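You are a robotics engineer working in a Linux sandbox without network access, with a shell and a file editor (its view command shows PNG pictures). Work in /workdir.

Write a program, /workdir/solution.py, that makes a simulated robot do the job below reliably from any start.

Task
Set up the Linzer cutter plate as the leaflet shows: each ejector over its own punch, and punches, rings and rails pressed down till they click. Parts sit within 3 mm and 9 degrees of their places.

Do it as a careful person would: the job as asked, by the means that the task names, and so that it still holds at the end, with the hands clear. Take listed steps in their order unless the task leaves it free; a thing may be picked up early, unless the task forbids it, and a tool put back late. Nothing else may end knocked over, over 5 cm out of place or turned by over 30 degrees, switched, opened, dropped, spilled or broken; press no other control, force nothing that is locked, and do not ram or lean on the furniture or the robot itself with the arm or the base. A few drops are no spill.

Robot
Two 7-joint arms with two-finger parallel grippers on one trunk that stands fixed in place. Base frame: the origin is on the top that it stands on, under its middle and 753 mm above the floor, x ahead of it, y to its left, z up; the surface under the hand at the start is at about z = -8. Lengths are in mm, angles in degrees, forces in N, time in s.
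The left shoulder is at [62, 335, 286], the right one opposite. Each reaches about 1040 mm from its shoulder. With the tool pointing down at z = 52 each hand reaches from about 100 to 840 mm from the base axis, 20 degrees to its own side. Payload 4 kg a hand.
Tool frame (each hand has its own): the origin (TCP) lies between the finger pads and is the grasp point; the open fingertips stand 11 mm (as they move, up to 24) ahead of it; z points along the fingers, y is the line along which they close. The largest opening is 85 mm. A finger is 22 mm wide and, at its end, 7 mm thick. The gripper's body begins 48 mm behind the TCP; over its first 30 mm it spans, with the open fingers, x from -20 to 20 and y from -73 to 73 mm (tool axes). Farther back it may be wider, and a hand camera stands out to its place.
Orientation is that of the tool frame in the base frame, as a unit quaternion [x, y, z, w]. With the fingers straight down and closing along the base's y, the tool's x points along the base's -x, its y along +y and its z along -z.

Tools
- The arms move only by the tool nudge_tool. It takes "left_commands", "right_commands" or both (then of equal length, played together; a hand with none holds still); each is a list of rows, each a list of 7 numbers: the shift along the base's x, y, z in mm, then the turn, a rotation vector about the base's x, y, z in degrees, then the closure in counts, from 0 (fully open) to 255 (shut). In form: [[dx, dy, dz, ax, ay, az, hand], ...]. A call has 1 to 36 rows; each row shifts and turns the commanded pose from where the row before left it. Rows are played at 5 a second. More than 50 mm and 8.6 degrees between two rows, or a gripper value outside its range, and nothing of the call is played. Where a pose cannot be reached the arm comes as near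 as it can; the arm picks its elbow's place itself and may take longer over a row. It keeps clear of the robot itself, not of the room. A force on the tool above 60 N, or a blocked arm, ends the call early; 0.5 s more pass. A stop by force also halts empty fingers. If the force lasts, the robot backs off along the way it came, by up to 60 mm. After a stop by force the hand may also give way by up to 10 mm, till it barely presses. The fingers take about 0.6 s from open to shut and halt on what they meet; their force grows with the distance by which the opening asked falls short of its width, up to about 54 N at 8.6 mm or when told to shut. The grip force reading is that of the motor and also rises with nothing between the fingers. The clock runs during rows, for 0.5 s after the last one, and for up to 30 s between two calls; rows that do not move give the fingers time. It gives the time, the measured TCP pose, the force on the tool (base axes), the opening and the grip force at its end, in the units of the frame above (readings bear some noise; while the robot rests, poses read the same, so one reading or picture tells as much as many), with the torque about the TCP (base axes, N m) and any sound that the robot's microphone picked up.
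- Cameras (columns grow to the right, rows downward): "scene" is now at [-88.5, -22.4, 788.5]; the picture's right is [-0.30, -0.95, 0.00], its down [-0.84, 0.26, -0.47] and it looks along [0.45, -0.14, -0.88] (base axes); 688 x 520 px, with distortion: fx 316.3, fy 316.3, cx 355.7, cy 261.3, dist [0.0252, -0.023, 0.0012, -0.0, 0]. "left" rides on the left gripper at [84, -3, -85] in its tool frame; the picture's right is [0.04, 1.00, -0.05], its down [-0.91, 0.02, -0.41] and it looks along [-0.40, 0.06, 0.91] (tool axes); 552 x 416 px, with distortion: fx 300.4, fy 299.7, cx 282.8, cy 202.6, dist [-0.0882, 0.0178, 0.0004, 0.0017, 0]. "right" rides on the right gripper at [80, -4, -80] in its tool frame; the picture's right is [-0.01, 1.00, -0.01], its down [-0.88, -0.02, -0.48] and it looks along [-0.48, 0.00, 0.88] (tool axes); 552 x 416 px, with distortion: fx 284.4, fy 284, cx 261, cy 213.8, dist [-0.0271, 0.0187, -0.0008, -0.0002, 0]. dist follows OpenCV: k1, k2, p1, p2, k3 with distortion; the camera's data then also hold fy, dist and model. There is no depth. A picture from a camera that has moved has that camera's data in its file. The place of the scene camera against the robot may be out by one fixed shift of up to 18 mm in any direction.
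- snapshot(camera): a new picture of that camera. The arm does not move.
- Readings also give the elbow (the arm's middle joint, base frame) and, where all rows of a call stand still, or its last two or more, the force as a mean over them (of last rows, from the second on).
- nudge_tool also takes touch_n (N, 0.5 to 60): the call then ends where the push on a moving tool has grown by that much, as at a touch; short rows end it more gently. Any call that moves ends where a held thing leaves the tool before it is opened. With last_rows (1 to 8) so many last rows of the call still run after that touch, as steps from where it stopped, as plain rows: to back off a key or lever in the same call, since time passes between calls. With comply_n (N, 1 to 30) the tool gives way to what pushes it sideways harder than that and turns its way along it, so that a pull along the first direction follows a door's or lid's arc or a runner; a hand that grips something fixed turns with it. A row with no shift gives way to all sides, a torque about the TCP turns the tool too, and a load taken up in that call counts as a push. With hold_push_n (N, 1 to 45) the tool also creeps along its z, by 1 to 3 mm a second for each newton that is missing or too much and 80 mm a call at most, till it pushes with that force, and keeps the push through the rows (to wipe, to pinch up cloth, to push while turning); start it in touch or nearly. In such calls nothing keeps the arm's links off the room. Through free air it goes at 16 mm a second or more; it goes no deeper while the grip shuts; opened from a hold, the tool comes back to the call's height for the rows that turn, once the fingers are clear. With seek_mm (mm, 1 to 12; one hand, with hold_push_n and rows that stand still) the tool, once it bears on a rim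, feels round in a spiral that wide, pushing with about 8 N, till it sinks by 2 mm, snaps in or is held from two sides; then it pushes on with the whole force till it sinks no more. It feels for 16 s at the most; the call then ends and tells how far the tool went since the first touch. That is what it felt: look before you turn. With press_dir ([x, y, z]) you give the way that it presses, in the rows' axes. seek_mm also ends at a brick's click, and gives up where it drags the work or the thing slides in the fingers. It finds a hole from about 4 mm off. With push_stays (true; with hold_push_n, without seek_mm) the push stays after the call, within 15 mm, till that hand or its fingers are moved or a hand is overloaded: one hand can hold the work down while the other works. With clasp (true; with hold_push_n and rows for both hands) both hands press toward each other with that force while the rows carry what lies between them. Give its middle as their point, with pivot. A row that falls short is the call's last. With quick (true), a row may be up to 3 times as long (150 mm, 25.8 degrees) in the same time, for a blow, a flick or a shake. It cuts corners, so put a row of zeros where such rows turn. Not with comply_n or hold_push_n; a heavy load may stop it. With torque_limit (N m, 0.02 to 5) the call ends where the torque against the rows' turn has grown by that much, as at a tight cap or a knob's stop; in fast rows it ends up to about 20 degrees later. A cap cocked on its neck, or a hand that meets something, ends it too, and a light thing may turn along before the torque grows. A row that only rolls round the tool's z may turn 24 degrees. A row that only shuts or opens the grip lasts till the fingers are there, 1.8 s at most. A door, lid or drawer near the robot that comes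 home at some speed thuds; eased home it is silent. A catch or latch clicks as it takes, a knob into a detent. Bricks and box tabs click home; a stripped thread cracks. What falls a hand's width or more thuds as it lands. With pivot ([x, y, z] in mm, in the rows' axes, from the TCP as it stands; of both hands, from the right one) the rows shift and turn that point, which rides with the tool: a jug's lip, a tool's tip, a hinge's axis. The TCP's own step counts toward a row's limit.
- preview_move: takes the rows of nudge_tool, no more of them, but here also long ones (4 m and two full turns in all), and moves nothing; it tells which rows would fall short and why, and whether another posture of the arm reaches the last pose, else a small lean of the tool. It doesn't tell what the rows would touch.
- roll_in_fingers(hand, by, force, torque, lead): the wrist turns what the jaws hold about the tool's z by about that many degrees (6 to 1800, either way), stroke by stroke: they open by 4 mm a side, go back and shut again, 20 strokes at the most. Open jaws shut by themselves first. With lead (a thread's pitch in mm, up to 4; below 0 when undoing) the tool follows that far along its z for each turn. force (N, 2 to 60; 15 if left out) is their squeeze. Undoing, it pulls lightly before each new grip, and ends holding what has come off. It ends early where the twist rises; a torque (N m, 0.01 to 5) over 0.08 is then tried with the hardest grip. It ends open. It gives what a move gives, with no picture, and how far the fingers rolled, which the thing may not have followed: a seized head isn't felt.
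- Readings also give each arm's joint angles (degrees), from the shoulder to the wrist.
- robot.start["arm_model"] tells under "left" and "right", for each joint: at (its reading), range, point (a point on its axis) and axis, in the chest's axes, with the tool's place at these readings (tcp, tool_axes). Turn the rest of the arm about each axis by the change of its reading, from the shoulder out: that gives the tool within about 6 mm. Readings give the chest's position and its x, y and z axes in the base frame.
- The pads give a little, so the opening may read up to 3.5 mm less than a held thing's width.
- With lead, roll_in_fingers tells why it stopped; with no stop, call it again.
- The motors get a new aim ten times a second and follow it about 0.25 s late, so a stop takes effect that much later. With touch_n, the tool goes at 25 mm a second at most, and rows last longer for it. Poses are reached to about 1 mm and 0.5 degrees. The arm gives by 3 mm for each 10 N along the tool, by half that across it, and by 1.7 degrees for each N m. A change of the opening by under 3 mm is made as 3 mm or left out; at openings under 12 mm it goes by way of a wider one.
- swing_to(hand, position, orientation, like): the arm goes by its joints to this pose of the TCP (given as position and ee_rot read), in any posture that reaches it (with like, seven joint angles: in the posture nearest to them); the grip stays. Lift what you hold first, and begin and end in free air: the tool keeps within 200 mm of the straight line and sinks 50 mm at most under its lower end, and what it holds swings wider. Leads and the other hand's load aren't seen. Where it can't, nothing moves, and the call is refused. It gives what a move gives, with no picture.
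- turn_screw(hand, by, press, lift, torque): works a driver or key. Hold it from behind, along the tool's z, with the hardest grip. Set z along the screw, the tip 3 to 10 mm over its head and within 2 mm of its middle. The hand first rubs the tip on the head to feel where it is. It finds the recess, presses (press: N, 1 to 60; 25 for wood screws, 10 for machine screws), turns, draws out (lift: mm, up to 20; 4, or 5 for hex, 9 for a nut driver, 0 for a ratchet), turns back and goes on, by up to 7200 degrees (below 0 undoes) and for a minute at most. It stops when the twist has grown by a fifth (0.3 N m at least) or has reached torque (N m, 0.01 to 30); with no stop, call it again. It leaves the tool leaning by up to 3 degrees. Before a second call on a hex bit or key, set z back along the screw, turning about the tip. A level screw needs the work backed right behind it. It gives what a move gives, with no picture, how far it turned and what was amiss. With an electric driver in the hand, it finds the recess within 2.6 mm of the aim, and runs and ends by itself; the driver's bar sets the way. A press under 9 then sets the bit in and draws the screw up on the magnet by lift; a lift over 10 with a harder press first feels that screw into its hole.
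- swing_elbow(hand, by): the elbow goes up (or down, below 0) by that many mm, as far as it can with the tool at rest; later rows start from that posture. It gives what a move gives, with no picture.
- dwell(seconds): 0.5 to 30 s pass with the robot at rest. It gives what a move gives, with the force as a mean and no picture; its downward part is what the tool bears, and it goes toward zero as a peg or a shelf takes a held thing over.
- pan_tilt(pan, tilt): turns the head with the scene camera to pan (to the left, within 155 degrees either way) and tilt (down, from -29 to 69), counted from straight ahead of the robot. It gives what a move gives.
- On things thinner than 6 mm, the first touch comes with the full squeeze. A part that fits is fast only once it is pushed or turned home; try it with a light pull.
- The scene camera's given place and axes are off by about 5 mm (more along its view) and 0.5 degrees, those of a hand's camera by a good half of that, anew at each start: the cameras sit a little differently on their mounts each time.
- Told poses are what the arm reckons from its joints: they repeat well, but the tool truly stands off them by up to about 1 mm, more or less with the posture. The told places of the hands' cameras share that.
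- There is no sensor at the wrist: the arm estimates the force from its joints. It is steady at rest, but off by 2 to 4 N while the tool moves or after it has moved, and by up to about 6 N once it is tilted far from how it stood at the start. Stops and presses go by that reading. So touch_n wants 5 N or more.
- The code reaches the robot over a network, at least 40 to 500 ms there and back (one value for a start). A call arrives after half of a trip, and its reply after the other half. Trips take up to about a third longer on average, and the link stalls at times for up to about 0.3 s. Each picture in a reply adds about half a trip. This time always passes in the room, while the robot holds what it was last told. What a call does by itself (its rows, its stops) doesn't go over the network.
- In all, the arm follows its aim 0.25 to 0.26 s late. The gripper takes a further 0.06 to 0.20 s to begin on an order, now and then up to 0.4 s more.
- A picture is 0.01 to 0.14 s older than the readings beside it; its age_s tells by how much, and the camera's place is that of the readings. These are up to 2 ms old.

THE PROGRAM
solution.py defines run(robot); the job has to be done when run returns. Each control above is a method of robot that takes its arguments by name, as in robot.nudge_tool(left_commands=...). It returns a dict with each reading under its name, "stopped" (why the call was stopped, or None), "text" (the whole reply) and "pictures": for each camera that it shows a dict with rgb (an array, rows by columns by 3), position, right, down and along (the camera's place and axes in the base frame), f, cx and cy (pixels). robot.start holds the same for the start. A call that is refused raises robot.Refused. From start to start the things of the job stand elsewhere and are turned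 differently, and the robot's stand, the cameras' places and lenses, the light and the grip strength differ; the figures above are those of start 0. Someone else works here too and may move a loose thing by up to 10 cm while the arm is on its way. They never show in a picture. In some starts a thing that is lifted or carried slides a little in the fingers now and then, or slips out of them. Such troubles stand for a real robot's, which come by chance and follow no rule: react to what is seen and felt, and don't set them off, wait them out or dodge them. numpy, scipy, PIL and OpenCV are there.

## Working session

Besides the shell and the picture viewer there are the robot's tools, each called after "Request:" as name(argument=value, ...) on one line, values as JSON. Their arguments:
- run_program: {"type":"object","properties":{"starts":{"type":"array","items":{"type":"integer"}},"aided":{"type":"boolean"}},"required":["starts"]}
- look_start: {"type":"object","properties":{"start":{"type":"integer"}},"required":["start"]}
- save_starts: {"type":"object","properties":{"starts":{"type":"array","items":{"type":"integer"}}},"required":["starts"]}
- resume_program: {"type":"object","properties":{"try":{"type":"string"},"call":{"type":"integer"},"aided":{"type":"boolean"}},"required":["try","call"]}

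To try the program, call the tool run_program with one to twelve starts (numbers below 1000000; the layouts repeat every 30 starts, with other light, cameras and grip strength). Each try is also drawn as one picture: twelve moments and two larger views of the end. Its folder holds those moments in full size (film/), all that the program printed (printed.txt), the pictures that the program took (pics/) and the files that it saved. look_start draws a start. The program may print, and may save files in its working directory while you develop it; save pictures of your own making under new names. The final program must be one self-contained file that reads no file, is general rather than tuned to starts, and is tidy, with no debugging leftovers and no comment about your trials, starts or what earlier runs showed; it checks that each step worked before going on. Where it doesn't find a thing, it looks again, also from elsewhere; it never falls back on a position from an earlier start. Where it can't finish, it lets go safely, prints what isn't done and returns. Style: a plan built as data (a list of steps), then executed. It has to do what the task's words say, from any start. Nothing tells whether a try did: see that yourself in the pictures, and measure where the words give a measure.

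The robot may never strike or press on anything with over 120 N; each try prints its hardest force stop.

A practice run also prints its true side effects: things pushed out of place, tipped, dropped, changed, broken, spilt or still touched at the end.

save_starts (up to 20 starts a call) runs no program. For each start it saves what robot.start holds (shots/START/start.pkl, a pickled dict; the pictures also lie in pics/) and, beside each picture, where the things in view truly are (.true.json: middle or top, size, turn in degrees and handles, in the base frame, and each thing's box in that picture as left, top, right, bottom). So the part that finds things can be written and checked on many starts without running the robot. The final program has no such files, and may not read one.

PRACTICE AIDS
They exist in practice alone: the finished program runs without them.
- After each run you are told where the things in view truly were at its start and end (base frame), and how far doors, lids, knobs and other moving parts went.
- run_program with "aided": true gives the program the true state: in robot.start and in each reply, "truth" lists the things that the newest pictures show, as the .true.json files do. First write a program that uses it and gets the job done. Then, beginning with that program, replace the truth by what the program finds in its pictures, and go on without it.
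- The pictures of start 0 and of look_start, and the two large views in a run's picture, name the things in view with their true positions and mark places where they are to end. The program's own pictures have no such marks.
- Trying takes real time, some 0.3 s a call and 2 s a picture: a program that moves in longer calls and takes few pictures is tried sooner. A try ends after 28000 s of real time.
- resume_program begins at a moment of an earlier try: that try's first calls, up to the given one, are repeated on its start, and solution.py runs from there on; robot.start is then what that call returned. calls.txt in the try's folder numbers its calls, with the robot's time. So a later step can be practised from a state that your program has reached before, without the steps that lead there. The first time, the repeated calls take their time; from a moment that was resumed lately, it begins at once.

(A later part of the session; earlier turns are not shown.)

```bash
cd /workdir; grep -e ===== -e TROUBLE -e ' above' -e lowered -e sought -e pressed -e 'seated?' -e ' plate ' -e handover -e swing -e heard -e seek runs/011_start1/log.txt | sed -E "s/\{'hold_push_n': ([0-9]+), 'press_dir': \[0, 0, -1\]/{\1/; s/^\[[0-9]+ /[/; s/ +/ /g" | cut -c1-260
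```

```text
[v0] ===== heart punch in its pocket call 74
[v0] reply right swing {} 169.8 [ 337.1 -493.7 207.9] F [-0.6 -0.5 -0.7] gap 85.1 []
[v2] reply left swing {} 198.4 [437.1 212. 81.7] F [ 0.8 0.2 -0.4] gap 85.1 []
[v8] plate 0.78 2346 [-0.86 0.46 -0.3 ] -0.11
[v8] above off [0.12 0.15 7.69] [-0.09 -0.1 0.13] F [-0.4 0.2 -0.9] gap 22.4 click False
[v8] lowered off [-0.68 0.55 -0.81] [-0.05 0. 0.13] F [-0.5 2.4 0.3] gap 22.4 click False
[v8] reply left 10 {45} 267.7 [358.2 -16.8 49.8] F [-8.7 14.4 45.7] gap 22.4 ['heard: snap']
[v8] pressed off [-0.38 0.25 -2.71] [ 0.33 -0.27 0.02] F [-1.3 3.5 2.4] gap 22.4 click True
[v9] plate 0.81 2404 [ 0.65 -0.87 -0.01] 0.13
[v9] seated? heart punch 0.64 [ 0.32 -0.2 -0.35] [ 0.34 -0.34 0.44] click True
[v9] ===== diamond punch in its pocket call 135
[v17] plate 0.82 1437 [ 0.13 -0.19 0.33] 0.31
[v17] above off [0.64 0.09 7.94] [-0.32 0.05 -0.34] F [ 0.4 0.6 -0.7] gap 17.9 click False
[v17] lowered off [0.14 0.09 1.04] [-0.32 0.05 -0.34] F [-0.4 -0.1 0.8] gap 17.9 click False
[v17] reply right 10 {45} 372.2 [356.7 -93.8 50.5] F [-11.6 -7.2 43.7] gap 17.9 ['heard: snap']
[v17] pressed off [-0.36 0.09 -0.06] [ 0.01 -0.21 -0.34] F [-3.4 0.3 0.6] gap 17.9 click True
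[v18] plate 0.84 1516 [ 0.51 -0.05 -0.18] 0.08
[v18] seated? diamond punch 0.78 [ 0.18 -0.65 0.67] [-1.63 -0.46 -0.34] click True
[v18] ===== star ejector over its punch call 194
[v22] plate 0.79 1572 [-0.41 0.2 0.2 ] -0.28
[v22] above off [-0.03 0.02 26.56] [0.38 0.21 0.35] F [-0.9 0.1 -0.3] gap 42.6 click False
[v22] lowered off [-0.03 -0.18 0.36] [ 0.38 0.2 -0.23] F [ 0.1 -0.1 0.9] gap 42.6 click False
[v23] plate 0.82 1655 [-0.04 -0.23 -0.16] -0.07
[v23] seated? star ejector 0.92 [-0.46 -0.55 -0.73] [ 0.62 -0.29 -0.19] click False
[v23] ===== heart ejector over its punch call 224
[v27] plate 0.76 2541 [-0.9 -0.21 -0.05] 0.2
[v27] above off [-0.17 0.57 25.93] [ 0. 0.07 -0.04] F [ 0.9 -1.1 -0.4] gap 42.9 click False
[v27] lowered off [ 0.53 -0.13 0.73] [ 0.01 -0.05 -0.05] F [-0.8 1.2 2.3] gap 42.9 click False
[v28] plate 0.81 2338 [ 0.12 -0.15 -0.37] -0.01
[v28] seated? heart ejector 0.9 [ 0.25 0.29 -0.67] [0.19 0.3 0.08] click False
[v28] ===== diamond ejector over its punch call 252
[v32] plate 0.8 1012 [0.9 0.34 0.21] -0.02
[v32] above off [-0.25 0.68 26.12] [ 0.22 0.04 -0.08] F [-0.6 -0.5 -1.7] gap 42.9 click False
[v32] lowered off [ 0.35 -0.12 0.42] [ 0.3 -0.18 -0.08] F [-1. -0.1 1.5] gap 42.9 click False
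[v33] plate 0.86 1085 [ 0.03 -0.02 0.01] -0.04
[v33] seated? diamond ejector 0.91 [-0.39 0.21 -0.83] [-0.6 -0.48 0.24] click False
[v33] ===== ring round the star call 280
[v37] plate 0.83 885 [0.76 0.42 0.88] 0.08
[v37] above off [ 0.03 -0.05 22.18] [ 0.26 0.04 -0.04] F [-0.6 0.2 -0.8] gap 49.0 click False
[v37] lowered off [-0.47 -0.45 0.88] [-0.05 -0.23 -0.04] F [-1.9 -2.3 2.9] gap 49.0 click False
[v37] reply right 10 {45} 575.1 [356.7 55.2 49.8] F [-10.7 -14.5 44.6] gap 49.0 ['heard: snap']
[v37] pressed off [-1.07 -0.85 -0.12] [-0.18 -0.13 0.08] F [-3.3 -3.7 4.2] gap 49.0 click True
[v38] plate 0.84 1061 [-0.16 -0.15 -0.57] 0.04
[v38] seated? ring 0.86 [-0.72 -0.94 -0.49] [ 0.32 -0.29 -0.38] click True
[v38] ===== ring round the heart call 314
[v42] plate 0.86 1251 [-1.06 0.06 -0.17] 0.05
[v42] above off [ 0.28 -0.44 22.17] [ 0.04 -0.26 0.05] F [-1. 0.1 -0.2] gap 49.0 click False
[v42] lowered off [-0.42 -0.24 0.17] [ 0.14 -0.22 0.05] F [-0.5 -0.4 1.3] gap 49.0 click False
[v42] pressed off [-0.52 -0.44 -0.53] [ 0.1 -0.11 -0.06] F [-1. -0.2 1.3] gap 49.0 click False
[v43] plate 0.86 1246 [ 0.31 -0.17 0. ] -0.05
[v43] seated? ring 0.77 [-0.04 -0.62 -0.97] [ 0.26 0.69 -0.83] click False
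[v43] ===== ring round the diamond call 348
[v44] reply left swing {} 659.5 [ 225.4 -271. 227.8] F [-0.3 0.2 -0.4] gap 84.7 []
[v45] reply left swing {} 667.3 [ 209.2 -229.5 276.6] F [-0.1 -0.7 0.2] gap 84.7 []
[v47] plate 0.91 689 [-0.4 -0.09 -0.13] -0.01
[v47] above off [ 0.23 -0.08 21.71] [-0.2 -0.05 0.2 ] F [ 0. -0.5 0.7] gap 49.0 click False
[v47] lowered off [ 0.03 -0.18 0.91] [-0.21 -0.02 0.24] F [-0.1 -0.6 3.5] gap 49.0 click False
[v47] pressed off [ 0.03 -0.88 0.81] [-0.29 0.03 -0.02] F [-0.1 0.1 3.3] gap 49.0 click False
[v48] plate 0.91 910 [ 0.24 -0.24 -0.09] 0.06
[v48] seated? ring 0.98 [-0.28 0.33 -0.81] [-0.15 0.33 -0.55] click False
[v48] ===== rail on the far pins call 386
[v51] handover 2.6 [464.95 -95.89 122.3 ]
[v53] plate 0.91 93 [ 0.6 -0. -0.07] -0.06
[v53] above off [ 0.37 -0.09 16.13] [ 0.23 -0.16 0.15] F [-1. 1.1 -1.6] gap 17.9 click False
[v53] lowered off [-0.33 0.21 1.43] [0.31 0.25 0.14] F [-1.7 1.4 2.7] gap 17.9 click False
[v53] reply left 10 {45} 788.8 [415.3 -19. 49.7] F [-12.6 11. 45.7] gap 17.9 ['heard: snap']
[v53] pressed off [-0.53 0.51 0.33] [ 0.47 0.25 -0.02] F [-2.6 2. 4.5] gap 17.9 click True
[v54] plate 0.94 150 [ 0.07 -0.92 0.04] 0.11
[v54] seated? rail 0.72 [-0.67 -0.76 6.45] [-1.29 2.71 -0.23] click True
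[v54] ===== rail on the near pins call 433
[v57] handover 2.8 [394.79 -95.74 121.66]
[v58] reply left swing {} 848.4 [277.4 -27.3 217.2] F [ 0.6 0.8 -1.6] gap 49.0 []
[v59] plate 0.0 0 [0. 0. 0.] 0.0
[v59] TROUBLE the plate has moved
[v64] plate 0.0 0 [0. 0. 0.] 0.0
[v64] TROUBLE the plate has moved
[v69] plate 0.0 0 [0. 0. 0.] 0.0
[v69] TROUBLE the plate has moved
[v74] plate 0.22 5 [-0.18 -0.11 -0.05] 0.02
[v74] TROUBLE the plate has moved
[v79] plate 0.3 9 [-0.55 0.03 -0.06] 0.1
[v79] TROUBLE the plate has moved
[v84] plate 0.97 204 [ 0. 0.7 -0.04] -0.09
[v84] above off [ 0.81 0.01 17. ] [ 0.07 -0.01 0.04] F [-0.3 0.3 -1. ] gap 17.9 click False
[v84] lowered off [0.11 0.51 2.8 ] [0.15 0.07 0.03] F [-0.8 0.5 0.1] gap 17.9 click False
[v84] reply left 5 {45, 'seek_mm': 2.5} 1153.2 [295.3 -16.3 51.1] F [ 3.4 -2.2 7.2] gap 17.9 ['the left tool went since the first touch: [-3.4, -2.6, 0.0]']
[v84] sought off [-3.29 -1.99 2.7 ] [ 0.07 -0.23 -0.25] F [ 3.4 -1.7 3.4] gap 17.9 click False
[v84] reply left 10 {45} 1157.1 [295.3 -16. 49.6] F [-2. 4.1 43.5] gap 17.9 ['heard: snap']
[v84] pressed off [-3.39 -1.59 1. ] [-0.67 -0.18 -0.42] F [ 2.9 -1.8 1.3] gap 17.9 click True
[v85] plate 0.58 78 [-0.01 -2.6 0.17] 0.22
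[v85] seated? rail 0.5 [ 0.41 3.11 -1.01] [ 0.57 -0.41 0.25] click True
```

```bash
cd /workdir && wc -l src/*.py && cat src/a_geo.py src/b_shape.py src/c_parts.py
```

```text
   91 src/a_geo.py
   91 src/b_shape.py
  163 src/c_parts.py
  112 src/d_view.py
  133 src/e_match.py
  219 src/g_arm.py
  109 src/h_world.py
  269 src/i_scout.py
  166 src/j_plan.py
  250 src/k_fit.py
   21 src/m_run.py
   38 src/y_dev.py
 1662 total
"""Sets up the Linzer cutter plate: punches, ejectors, fluted rings and roller rails.

Every part is a prism. Its pose is found by matching its edges to the hand cameras' pictures,
first where it lies, then between the fingers, and at last on the plate.
Lengths are in mm. A pose is a 4 x 4 matrix; a part's origin is the middle of its underside.
"""
import re
from collections import namedtuple
from copy import copy
from functools import lru_cache
from itertools import permutations

import cv2
import numpy as np
from scipy import ndimage
from scipy.spatial import ConvexHull, cKDTree
from scipy.spatial.transform import Rotation

# --------------------------------------------------------------------------- geometry

X, Y, Z = np.eye(3)
DOWN = np.diag([-1.0, 1.0, -1.0])


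def norm(v):
    return np.linalg.norm(v, axis=-1)


def unit(v):
    v = np.asarray(v, float)
    return v / np.maximum(norm(v), 1e-9)[..., None]


def turn(vector):
    """Rotation matrices from rotation vectors in degrees."""
    vector = np.asarray(vector, float)
    flat = Rotation.from_rotvec(np.radians(vector).reshape(-1, 3)).as_matrix()
    return flat.reshape(vector.shape[:-1] + (3, 3))


def turn_vector(matrix):
    return Rotation.from_matrix(matrix).as_rotvec(degrees=True)


def angle_between(a, b):
    return np.degrees(np.arccos(np.clip(np.sum(unit(a) * unit(b), axis=-1), -1, 1)))


def turn_onto(a, b):
    """The least rotation that takes direction a to direction b."""
    axis = np.cross(a, b)
    if norm(axis) < 1e-9:
        axis = np.cross(a, [0.6, 0.8, 0.1])
    return turn(unit(axis) * angle_between(a, b))


def pose(position=(0, 0, 0), rotation=np.eye(3)):
    matrix = np.eye(4)
    matrix[:3, :3], matrix[:3, 3] = rotation, position
    return matrix


def inverse(p):
    return pose(-p[:3, :3].T @ p[:3, 3], p[:3, :3].T)


def apply(p, points):
    return np.asarray(points) @ p[:3, :3].T + p[:3, 3]


def shifted(p, shift):
    return pose(p[:3, 3] + shift, p[:3, :3])


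def turned(p, rotation, about):
    return pose(about + rotation @ (p[:3, 3] - about), rotation @ p[:3, :3])


def heading(v):
    return np.degrees(np.arctan2(v[1], v[0]))


def polar(radius, degrees):
    a = np.radians(degrees)
    return np.stack([radius * np.cos(a), radius * np.sin(a)], axis=-1)


def grid(*axes):
    return np.stack(np.meshgrid(*axes, indexing="ij"), axis=-1).reshape(-1, len(axes)).astype(float)


# --------------------------------------------------------------------------- shapes

CONVEX, CONCAVE, SMOOTH = range(3)


def circle(radius, corners=32):
    return polar(radius, np.arange(corners) * 360 / corners)


def rectangle(length, width):
    return np.array([[1, 1], [-1, 1], [-1, -1], [1, -1]]) * [length / 2, width / 2]


def side_normals(outline):
    along = unit(np.roll(outline, -1, 0) - outline)
    return np.c_[along[:, 1], -along[:, 0]]


def widened(outline, by):
    """The outline moved outward; sharp points are cut off."""
    after = side_normals(outline)
    corners = []
    for point, a, b in zip(outline, np.roll(after, 1, 0), after):
        if by > 0 and a @ b < -0.1 and a[0] * b[1] > a[1] * b[0]:
            mid = unit(a + b)
            corners += [point + by * (n + mid) / (1 + n @ mid) for n in (a, b)]
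        else:
            corners.append(point + by * (a + b) / (1 + a @ b))
    return np.array(corners)


class Shape:
    """A body made of upright walls. A wall is (outline, low, high, is_hole, stands_on_floor)."""

    BOUNDS = np.vstack([np.c_[circle(1, 24), np.zeros(24)], Z, -Z])

    def __init__(self, walls, spacing=2.0):
        edges, sides, solids = [], [], []
        for index, (outline, low, high, hole, floored) in enumerate(walls):
            normals = np.c_[side_normals(outline) * (-1 if hole else 1), np.zeros(len(outline))]
            for i, (a, b) in enumerate(zip(outline, np.roll(outline, -1, 0))):
                n, before, along = normals[i], normals[i - 1], unit(np.r_[b - a, 0])
                sides.append(np.r_[a, b - a, low, high])
                count = int(np.ceil(norm(b - a) / spacing))
                step = norm(b - a) / count
                for xy in a + np.outer(np.arange(count) + 0.5, b - a) / count:
                    edges.append([*xy, high, *along, *n, *Z, step, CONVEX, index])
                    edges.append([*xy, low, *along, *n, *(Z if floored else -Z), step,
                                  CONCAVE if floored else CONVEX, index])
                kind = SMOOTH if n @ before > 0.62 else CONCAVE if before @ along > 0 else CONVEX
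                count = int(np.ceil((high - low) / spacing))
                step = (high - low) / count
                for z in low + step * (np.arange(count) + 0.5):
                    edges.append([*a, z, *Z, *n, *before, step, kind, index])
            if not hole:
                solids.append(np.array([[*p, z] for p in outline for z in (low, high)]))
        edges = np.array(edges)
        self.points, self.along, self.face_a, self.face_b = np.split(edges[:, :12], 4, axis=1)
        self.length, self.kind, self.wall = edges[:, 12:].T
        self.sides = np.array(sides, np.float32)
        self.extents = np.array([(corners @ self.BOUNDS.T).max(0) for corners in solids])
        self.outline, _, self.height = walls[0][:3]
        self.corners = solids[0]
        self.middle = Z * self.height / 2
        self.radius = norm(self.corners - self.middle).max()

    def visible(self, eye):
        """Indices of the edge points that show from the eye, given in the body's own frame."""
        rays = eye - self.points
        a, b = (rays * self.face_a).sum(1) > 0, (rays * self.face_b).sum(1) > 0
        facing = np.where(self.kind == CONVEX, a | b, np.where(self.kind == CONCAVE, a & b, a ^ b))
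        index = np.flatnonzero(facing & (self.length > 0))
        px, py, pz = self.points[index].astype(np.float32).T[..., None]
        rx, ry, rz = unit(rays[index]).astype(np.float32).T[..., None]
        ax, ay, ex, ey, low, high = self.sides.T
        cross = rx * ey - ry * ex + np.float32(1e-9)
        reach = ((ax - px) * ey - (ay - py) * ex) / cross
        share = ((ax - px) * ry - (ay - py) * rx) / cross
        z = pz + reach * rz
        hidden = (reach > 0.2) & (share >= 0) & (share <= 1) & (z > low) & (z < high)
        return index[~hidden.any(1)]

    def distance(self, points):
        """How far the points (in the body's frame) lie outside it; holes count as filled."""
        reach = points @ self.BOUNDS.T
        distance = (reach - self.extents.max(0)).max(1)
        near = distance < 15
        distance[near] = (reach[near][:, None] - self.extents).max(2).min(1)
        return distance


# --------------------------------------------------------------------------- the kit and the gripper

# Proportions of the kit for a plate 240 mm long; its true scale is measured.
DECK, BOSS, PITCH, PIN_X, PIN_Y, TALL, RECESS = 14.0, 5.0, 74.3, 85.4, 58.3, 29.0, 4.2
HALF_HEART = np.array([[11.25, 0.7], [12.5, 4.5], [11.4, 8.5], [8.35, 11.05], [4.1, 10.95]])
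FIGURES = {  # core outline, the punch's margin around it, turns that map it onto itself
    "star": (polar(np.tile([12.45, 6.4], 5), 90 + 36 * np.arange(10)), 1.0, 5),
    "heart": (np.vstack([[0, -12.05], HALF_HEART, [0, 7.25], HALF_HEART[::-1] * [-1, 1]]), 0.0, 1),
    "diamond": (np.array([[9.7, 0], [0, 13.55], [-9.7, 0], [0, -13.55]]), 0.65, 2),
}
KIT = [(kind, name) for kind in ("punch", "ejector") for name in FIGURES] + [("ring", "")] * 3 + [("rail", "")] * 2


def figure(name, play=0.0):
    core, margin, _ = FIGURES[name]
    return widened(core, margin + play)


def flutes(radius, corners):
    a = np.arange(corners) * 360 / corners
    return polar(radius + 0.52 * np.cos(np.radians(12 * a)) - 0.09 * np.cos(np.radians(24 * a)), a)


def scaled(walls, scale, spacing):
    return Shape([(o * scale, low * scale, high * scale, *rest) for o, low, high, *rest in walls], spacing)


def plate_shape(scale, pockets=(), spacing=3.0):
    walls = [(rectangle(239.1, 139.2), 0, DECK, False, False)]
    for x in (-PITCH, 0, PITCH):
        walls.append((circle(21.9) + [x, 0], DECK, DECK + BOSS - 0.3, False, True))
    for x, name in zip((-PITCH, 0, PITCH), pockets):
        walls.append((figure(name, 1.1 if name == "diamond" else 0.75) + [x, 0], DECK, DECK + BOSS - 0.3, True, True))
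    for centre in rectangle(2 * PIN_X, 2 * PIN_Y):
        walls.append((circle(3, 10) + centre, DECK, DECK + 11.5, False, True))
    return scaled(walls, scale, spacing)


def part_shape(kind, name, scale, spacing):
    if kind == "punch":
        return scaled([(figure(name), 0, TALL, False, False)], scale, spacing)
    if kind == "ejector":
        return scaled([(circle(21.35), 0.4, 14.8, False, False),
                       (figure(name, 1.3 if name == "diamond" else 0.95), 0.4, 14.8, True, False)], scale, spacing)
    if kind == "rail":
        holes = [(circle(3.5, 10) + [x, 0], 0.3, TALL - 0.3, True, False) for x in (-PIN_X, PIN_X)]
        return scaled([(rectangle(220.6, 18), 0.3, TALL - 0.3, False, False)] + holes, scale, 2 * spacing)
    corners = 72 if spacing < 3 else 36
    ring = scaled([(flutes(23.55, corners), 0, TALL, False, False),
                   (flutes(23.5, corners), 0, TALL, True, False)], scale, 1.3 * spacing)
    below_bevel = (ring.wall == 0) & (ring.points[:, 2] < ring.height - 1)
    ring.points[below_bevel, :2] *= 1.045
    ring.outline, ring.corners = ring.outline * 1.045, ring.corners * [1.045, 1.045, 1]
    ring.extents[:, :-2] *= 1.045
    return ring


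def slab(length, width, height, spacing=8.0):
    return Shape([(rectangle(length, width), 0, height, False, False)], spacing)


def fingertip(gap):
    """How far the fingertips stand ahead of the TCP at this opening."""
    return np.sqrt(57.5 ** 2 - (gap / 2 - 5.6) ** 2) - 33.0


def closure_for(gap):
    return float(np.interp(gap, [0, 11.2, 21.6, 31.7, 41.6, 52.1, 85], [252, 220, 190, 160, 130, 100, 0]))


def finger_boxes(gap):
    """The fingers and their links as boxes (low corner, high corner) in the tool frame."""
    tip, half = fingertip(gap), gap / 2
    boxes = np.array([[[-11, half, tip - 15], [11, half + 7.5, tip]],
                      [[-11, half, tip - 38], [11, half + 15, tip - 15]],
                      [[-14, half, tip - 44], [14, half + 24, tip - 38]],
                      [[-20, half, tip - 62], [20, half + 32, tip - 44]],
                      [[-20, 0, -95], [20, 58 + 0.4 * half, tip - 59]]])
    return np.concatenate([boxes, np.sort(boxes * [1, -1, 1], axis=1)])


def box_skin(box, spacing):
    points = grid(*[np.linspace(a, b, int((b - a) / spacing) + 2) for a, b in np.transpose(box)])
    return points[(np.isclose(points, box[0]) | np.isclose(points, box[1])).any(1)]


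BODY_BOXES = [[[-38, -38, -145], [38, 38, -70]],    # palm
              [[38, -28, -122], [112, 28, -72]],    # hand camera
              [[-46, -50, -205], [80, 50, -145]]]   # wrist


@lru_cache(maxsize=None)
def gripper_skin(gap):
    """Points on the gripper's surface in the tool frame, for an opening in whole mm."""
    spacings = [5, 8, 14, 18, 30] * 2 + [35] * 3
    return np.vstack([box_skin(box, s) for box, s in zip([*finger_boxes(gap), *np.array(BODY_BOXES)], spacings)])


def pad_model(gap):
    """The two finger pads as a shape, and its pose in the tool frame."""
    arc = polar(5.3, np.linspace(0, 90, 5)) + [5.7, -5.3]
    outline = np.vstack([[11, -35], arc, arc[::-1] * [-1, 1], [-11, -35]])
    pads = Shape([(outline, gap / 2, gap / 2 + 6.4, False, False),
                  (outline, -gap / 2 - 6.4, -gap / 2, False, False)], 1.0)
    x, y, z = pads.points.T
    rubber = (x > 10.99) & (abs(z) < gap / 2 + 0.01)
    z[rubber] += 1.15 * np.sign(z[rubber])
    pads.length[y < -33] = 0
    return pads, pose(Z * fingertip(gap), turn(90 * X))


class Thing:
    """A body on the table; its pose is None while its place is unknown."""

    def __init__(self, name, shape, at=None):
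        self.name, self.shape, self.pose = name, shape, at

    @property
    def middle(self):
        return apply(self.pose, self.shape.middle)


class Part(Thing):
    """A part of the kit. `entry` is how far above its seat it first meets its guide."""

    def __init__(self, kind, figure_name, scale):
        super().__init__(f"{figure_name} {kind}".strip(), part_shape(kind, figure_name, scale, 2.0))
        self.kind, self.figure, self.seated, self.mishaps = kind, figure_name, False, 0
        self.sketch = part_shape(kind, figure_name, scale, 4.5)
        self.entry = scale * {"punch": BOSS, "ejector": TALL - BOSS, "ring": BOSS + 15, "rail": 14}[kind]
        self.fold = FIGURES[figure_name][2] if figure_name else {"ring": 12, "rail": 2}[kind]
        self.flip = turned(np.eye(4), turn(180 * Y), self.shape.corners.mean(0) * Z)
        self.symmetries = [pose(rotation=turn(Z * 360 * k / self.fold)) for k in range(self.fold)]

    @property
    def tilt(self):
        return angle_between(self.pose[:3, 2], Z)

    def flats(self):
        """The directions across it in which flat pads hold it steady."""
        hull = self.shape.outline[ConvexHull(self.shape.outline).vertices]
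        lengths = norm(np.roll(hull, -1, 0) - hull)
        angles = heading(side_normals(hull)[lengths > 0.4 * lengths.max()].T)
        return [np.r_[way, 0] for way in polar(1, np.unique((angles % 180).round(1) % 180))]

    def squeeze(self, across):
        """Its width in this direction, and the middle between the places where the pads would touch."""
        reach = self.shape.corners @ across
        ends = [self.shape.corners[abs(reach - end) < 0.2] for end in (reach.min(), reach.max())]
        along = np.cross(across, Z)
        spans = np.sort([[(end @ along).min(), (end @ along).max()] for end in ends], axis=None)
        middle = self.shape.middle + along * spans[1:3].mean()
        return np.ptp(reach), middle + across * ((reach.min() + reach.max()) / 2 - middle @ across)

    def attitudes(self):
        """The ways it may lie on a level top."""
        if self.kind == "rail":
            return [turn(Z * a) @ turn(X * roll) for a, roll in grid(range(0, 180, 2), [0, 90])]
        spins = turn(np.outer(np.arange(0, 360 / self.fold, 15), Z))
        lying = [turn(Z * a) @ turn(X * 90) @ spin for a in range(0, 180, 15) for spin in spins]
        return [*spins, *(lying if self.kind == "punch" else [])]
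```

```bash
cd /workdir && cat src/d_view.py src/e_match.py
```

```text
# --------------------------------------------------------------------------- pictures

def lookup(image, pixels):
    pixels = np.asarray(pixels, np.float32)
    table = pixels.reshape(len(pixels), -1, 2)
    values = [cv2.remap(image, table[i:i + 30000], None, cv2.INTER_LINEAR) for i in range(0, len(table), 30000)]
    return np.concatenate(values).reshape(pixels.shape[:-1] + image.shape[2:])


class View:
    """One picture with its camera. `mount` is the shared correction of that camera's told pose."""

    def __init__(self, picture, mount, tool=None, gap=85.0):
        self.rgb = np.asarray(picture["rgb"])
        axes = np.array([picture["right"], picture["down"], picture["along"]]).T
        self.told = pose(picture["position"], Rotation.from_matrix(axes).as_matrix())
        self.mount, self.tool, self.gap = mount, tool, gap
        self.focal = np.array([picture["f"], picture.get("fy", picture["f"])])
        self.centre = np.array([picture["cx"], picture["cy"]])
        self.distortion = picture.get("dist", np.zeros(5))
        self.size = np.array(self.rgb.shape[1::-1])
        logs = np.log(self.rgb.astype(np.float32) + 25)
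        self.colour = logs @ np.float32([[0.3, 0.6, 0.1], [0.9, -0.9, 0], [0.4, 0.4, -0.8]]).T
        sharp = cv2.GaussianBlur(self.colour, (0, 0), 0.6) - cv2.GaussianBlur(self.colour, (0, 0), 4)
        self.slope = [cv2.Scharr(sharp, -1, 1, 0) / 32, cv2.Scharr(sharp, -1, 0, 1) / 32]
        self.grain = max(0.003, float(np.median(norm(np.dstack(self.slope)))))
        self.free = self.unmasked().free
        if tool is not None:
            for box in finger_boxes(gap):
                self.blank(apply(tool, grid(*box.T)), 3)

    @property
    def pose(self):
        return self.told @ self.mount

    @property
    def eye(self):
        return self.pose[:3, 3]

    def project(self, points):
        camera = self.pose
        local = (points - camera[:3, 3]) @ camera[:3, :3]
        depth = np.maximum(local[..., 2], 1.0)
        x, y = local[..., 0] / depth, local[..., 1] / depth
        k1, k2, p1, p2, k3 = self.distortion
        r = np.minimum(x * x + y * y, 2.2)
        gain = 1 + r * (k1 + r * (k2 + r * k3)) + 2 * np.clip(p1 * y + p2 * x, -0.02, 0.02)
        return np.stack([x * gain + p2 * r, y * gain + p1 * r], axis=-1) * self.focal + self.centre

    def blank(self, points, margin):
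        """Rules out the part of the picture that these points' hull covers."""
        ahead = points[(points - self.eye) @ self.pose[:3, 2] > 10]
        if len(ahead):
            hull = cv2.convexHull(self.project(ahead).round().astype(np.int32))
            cv2.fillConvexPoly(self.free, hull, 0)
            cv2.polylines(self.free, [hull], True, 0, 2 * margin + 1)

    def unmasked(self):
        view = copy(self)
        view.free = np.pad(np.ones(self.size[::-1] - 6, np.uint8), 3)
        return view

    def without(self, things, flats=()):
        """This picture with the things ruled out, and of the flat ones just their edges."""
        view = copy(self)
        view.free = self.free.copy()
        for thing in things:
            if thing not in flats:
                view.blank(apply(thing.pose, thing.shape.points), 2)
        for flat in flats:
            _, pixels, normals, lengths = self.edges(flat.shape, flat.pose)
            half = normals[:, ::-1] * [0.5, -0.5] * lengths[:, None]
            cv2.polylines(view.free, list(np.stack([pixels - half, pixels + half], 1).round().astype(np.int32)), False, 0, 6)
        return view

    def busyness(self, points):
        """How much the picture round each point shows edges of all directions, unlike wood grain."""
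        gx, gy = self.slope
        weight = self.free / ((gx * gx + gy * gy).sum(2) + (6 * self.grain) ** 2)
        a, b, c = (cv2.GaussianBlur((p * q).sum(2) * weight, (0, 0), 2700 / self.eye[2])
                   for p, q in ((gx, gx), (gx, gy), (gy, gy)))
        return lookup((a + c) / 2 - np.hypot((a - c) / 2, b), self.project(points))

    def shows(self, pixels):
        column, row = np.moveaxis(np.clip(pixels.round(), 0, self.size - 1).astype(int), -1, 0)
        return self.free[row, column] > 0

    def covers(self, point, radius):
        """Whether anything within the radius of the point may show, and from near enough to tell."""
        distance = norm(point - self.eye)
        outside = abs(self.project(np.array(point)) - self.size / 2) - self.size / 2
        return distance < 400 + radius / 2 and outside.max() < radius * self.focal[0] / distance

    def edges(self, shape, at):
        """The shape's edge points that show in this picture: indices, pixels, normals, lengths in pixels."""
        index = shape.visible(apply(inverse(at), self.eye))
        pixels = self.project(apply(at, shape.points[index]))
        shown = self.shows(pixels)
        index, pixels = index[shown], pixels[shown]
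        along = (self.project(apply(at, shape.points[index] + 0.1 * shape.along[index])) - pixels) * 10
        normals = unit(along[:, ::-1] * [1, -1])
        return index, pixels, normals, norm(along) * shape.length[index]

    def contrast(self, pixels, normals, offsets):
        """How strongly the picture changes across each edge point, at offsets along its normal."""
        where = pixels[:, None] + normals[:, None] * offsets[:, None]
        gx, gy = (lookup(slope, where) for slope in self.slope)
        nx, ny = normals.astype(np.float32).T[..., None, None]
        across, along = ((gx * nx + gy * ny) ** 2).sum(-1), ((gy * nx - gx * ny) ** 2).sum(-1)
        return np.sqrt(np.maximum(across - 2 * along, 0)) / self.grain


# --------------------------------------------------------------------------- matching shapes to pictures

CHANCE = 0.35  # the belief in an edge below which it counts against a match


def belief(contrast):
    return contrast ** 2 / (contrast ** 2 + 6.0)


def nearest_edges(view, pixels, normals, reach):
    """Offset to the likeliest picture edge along each normal, and the belief in it."""
    offsets = np.arange(-np.ceil(reach) - 0.5, np.ceil(reach) + 1, 0.5)
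    profile = view.contrast(pixels, normals, offsets)
    left, mid, right = profile[:, :-2], profile[:, 1:-1], profile[:, 2:]
    merit = np.sqrt(mid) * belief(mid) * (mid >= left) * (mid > right) * np.exp(-(offsets[1:-1] / reach) ** 2)
    best = np.arange(len(pixels)), merit.argmax(1)
    bend = np.minimum(left[best] + right[best] - 2 * mid[best], -1e-6)
    offset = offsets[1:-1][best[1]] + np.clip(0.25 * (left[best] - right[best]) / bend, -0.25, 0.25)
    return offset, belief(mid[best]) * (merit[best] > 0)


def adjust(sightings, spreads, reaches):
    """Fits parameters so that the shapes' edges lie on the pictures' edges.

    sightings(parameters) lists (shape, view, pose); such a pose may stretch its shape.
    `spreads` are the parameters' expected errors, `reaches` the search widths in pixels, one a round.
    """
    spreads = np.asarray(spreads, float)
    values = np.zeros(len(spreads))
    for reach in reaches:
        rows, misses, weights = [], [], []
        variants = [sightings(values + step) for step in 0.01 * np.eye(len(values))]
        for k, (shape, view, at) in enumerate(sightings(values)):
            index, pixels, normals, lengths = view.edges(shape, at)
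            if len(index):
                miss, trust = nearest_edges(view, pixels, normals, reach)
                moved = np.array([apply(variant[k][2], shape.points[index]) for variant in variants])
                rows.append(((view.project(moved) - pixels) * normals).sum(-1).T * 100)
                misses.append(miss)
                weights.append(trust * np.minimum(lengths, 6) / 6)
        if not rows:
            break
        rows, misses, weights = np.vstack(rows), np.concatenate(misses), np.concatenate(weights)
        step = np.zeros(len(values))
        for _ in range(3):
            w = weights / (1 + ((misses - rows @ step) / (0.35 * reach)) ** 2)
            step = np.linalg.solve((rows.T * w) @ rows + np.diag(spreads ** -2),
                                   rows.T @ (w * misses) - values / spreads ** 2)
        values = values + step
    return values


def varied(shape, at, values):
    """The pose shifted by the first three values and turned about the shape's middle by the next three."""
    return shifted(turned(at, turn(values[3:6]), apply(at, shape.middle)), values[:3])


def fit(shape, views, start, spreads=(5, 5, 3, 8, 8, 15), reaches=(4, 3, 2, 1.5, 1.5)):
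    values = adjust(lambda v: with_views(shape, views, varied(shape, start, v)), spreads, reaches)
    return varied(shape, start, values)


def with_views(shape, views, at):
    return [(shape, view, at) for view in views]


class Match(Thing):
    """How well the pictures bear out a pose: the share of its edges that they show, and the sum of evidence."""

    def __init__(self, shape, views, at):
        super().__init__("match", shape, at)
        self.length = found = 1e-6
        for view in views:
            index, pixels, normals, lengths = view.edges(shape, at)
            if len(index):
                offset, trust = nearest_edges(view, pixels, normals, 1.5)
                lengths = lengths / overlap(pixels, normals, lengths)
                self.length += lengths.sum()
                found += lengths @ (trust * np.exp(-(offset / 1.5) ** 2))
        self.share, self.evidence = found / (self.length + 1), found - CHANCE * self.length
        self.merit = (self.share - CHANCE) * self.length ** 0.25


def overlap(pixels, normals, lengths):
    """How many model edges fall together at each of these edge points."""
    a, b = cKDTree(pixels).query_pairs(lengths.max() + 1, output_type="ndarray").T
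    apart = pixels[a] - pixels[b]
    across, along = (apart * normals[a]).sum(1), (apart * normals[a, ::-1] * [1, -1]).sum(1)
    common = np.clip((lengths[a] + lengths[b]) / 2 - abs(along), 0, np.minimum(lengths[a], lengths[b]))
    common *= np.exp(-(across / 1.8) ** 2) * (normals[a] * normals[b]).sum(1) ** 8
    return 1 + (np.bincount(a, common, len(pixels)) + np.bincount(b, common, len(pixels))) / (lengths + 1e-6)


def edge_maps(view, middle, half, step, directions=12):
    """Evidence for edges of each direction, on a level grid about the middle."""
    cells = np.arange(-half, half + 1) * step
    points = middle + grid(cells, cells, [0])
    pixels = view.project(points)
    shown = view.shows(pixels)
    maps = np.zeros((directions, len(points)), np.float32)
    if shown.any():
        rates = np.array([view.project(points[shown] + axis) - pixels[shown] for axis in (X, Y)])
        slack = 0.6 * step * np.median(norm(rates))
        offsets = np.linspace(-slack, slack, int(1.5 * slack) + 2)
        for k, way in enumerate(polar(1, np.arange(directions) * 180 / directions)):
            normals = unit(np.tensordot(way, rates, 1)[:, ::-1] * [1, -1])
            maps[k, shown] = belief(view.contrast(pixels[shown], normals, offsets).max(1)) - CHANCE
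    return maps.reshape(directions, len(cells), len(cells))


def scan(guesses, views, reach, step):
    """Slides each guess (shape, pose) over the table. Gives (evidence, shape, pose) at its best place, best first."""
    middles = np.array([apply(at, shape.middle) for shape, at in guesses])
    middle, count = middles.mean(0), int(reach / step)
    rim = int((1.5 * max(shape.radius for shape, _ in guesses) + norm(middles - middle).max()) / step)
    scores = np.zeros((len(guesses), 2 * count + 1, 2 * count + 1), np.float32)
    for view in views:
        maps, eye = edge_maps(view, middle, count + rim, step), view.eye
        if not maps.any():
            continue
        windows = np.lib.stride_tricks.sliding_window_view(maps, scores.shape[1:], axis=(1, 2))
        for score, (shape, at) in zip(scores, guesses):
            index = shape.visible((eye - at[:3, 3]) @ at[:3, :3])
            rays = apply(at, [shape.points[index], shape.points[index] + shape.along[index]]) - eye
            near, far = (eye - middle + rays * (middle[2] - eye[2]) / rays[..., 2:])[..., :2]
            bins = np.round(heading((far - near).T) * len(maps) / 180).astype(int) % len(maps)
            i, j = np.clip(np.round(near / step).astype(int) + rim, 0, 2 * rim).T
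            score += np.tensordot(np.float32(norm(far - near) * shape.length[index]), windows[bins, i, j], 1)
    shifts = (np.array(np.unravel_index(scores.reshape(len(scores), -1).argmax(1), scores.shape[1:])).T - count) * step
    found = [(score.max(), shape, shifted(at, [*shift, 0])) for score, (shape, at), shift in zip(scores, guesses, shifts)]
    return sorted(found, key=lambda entry: -entry[0])
```

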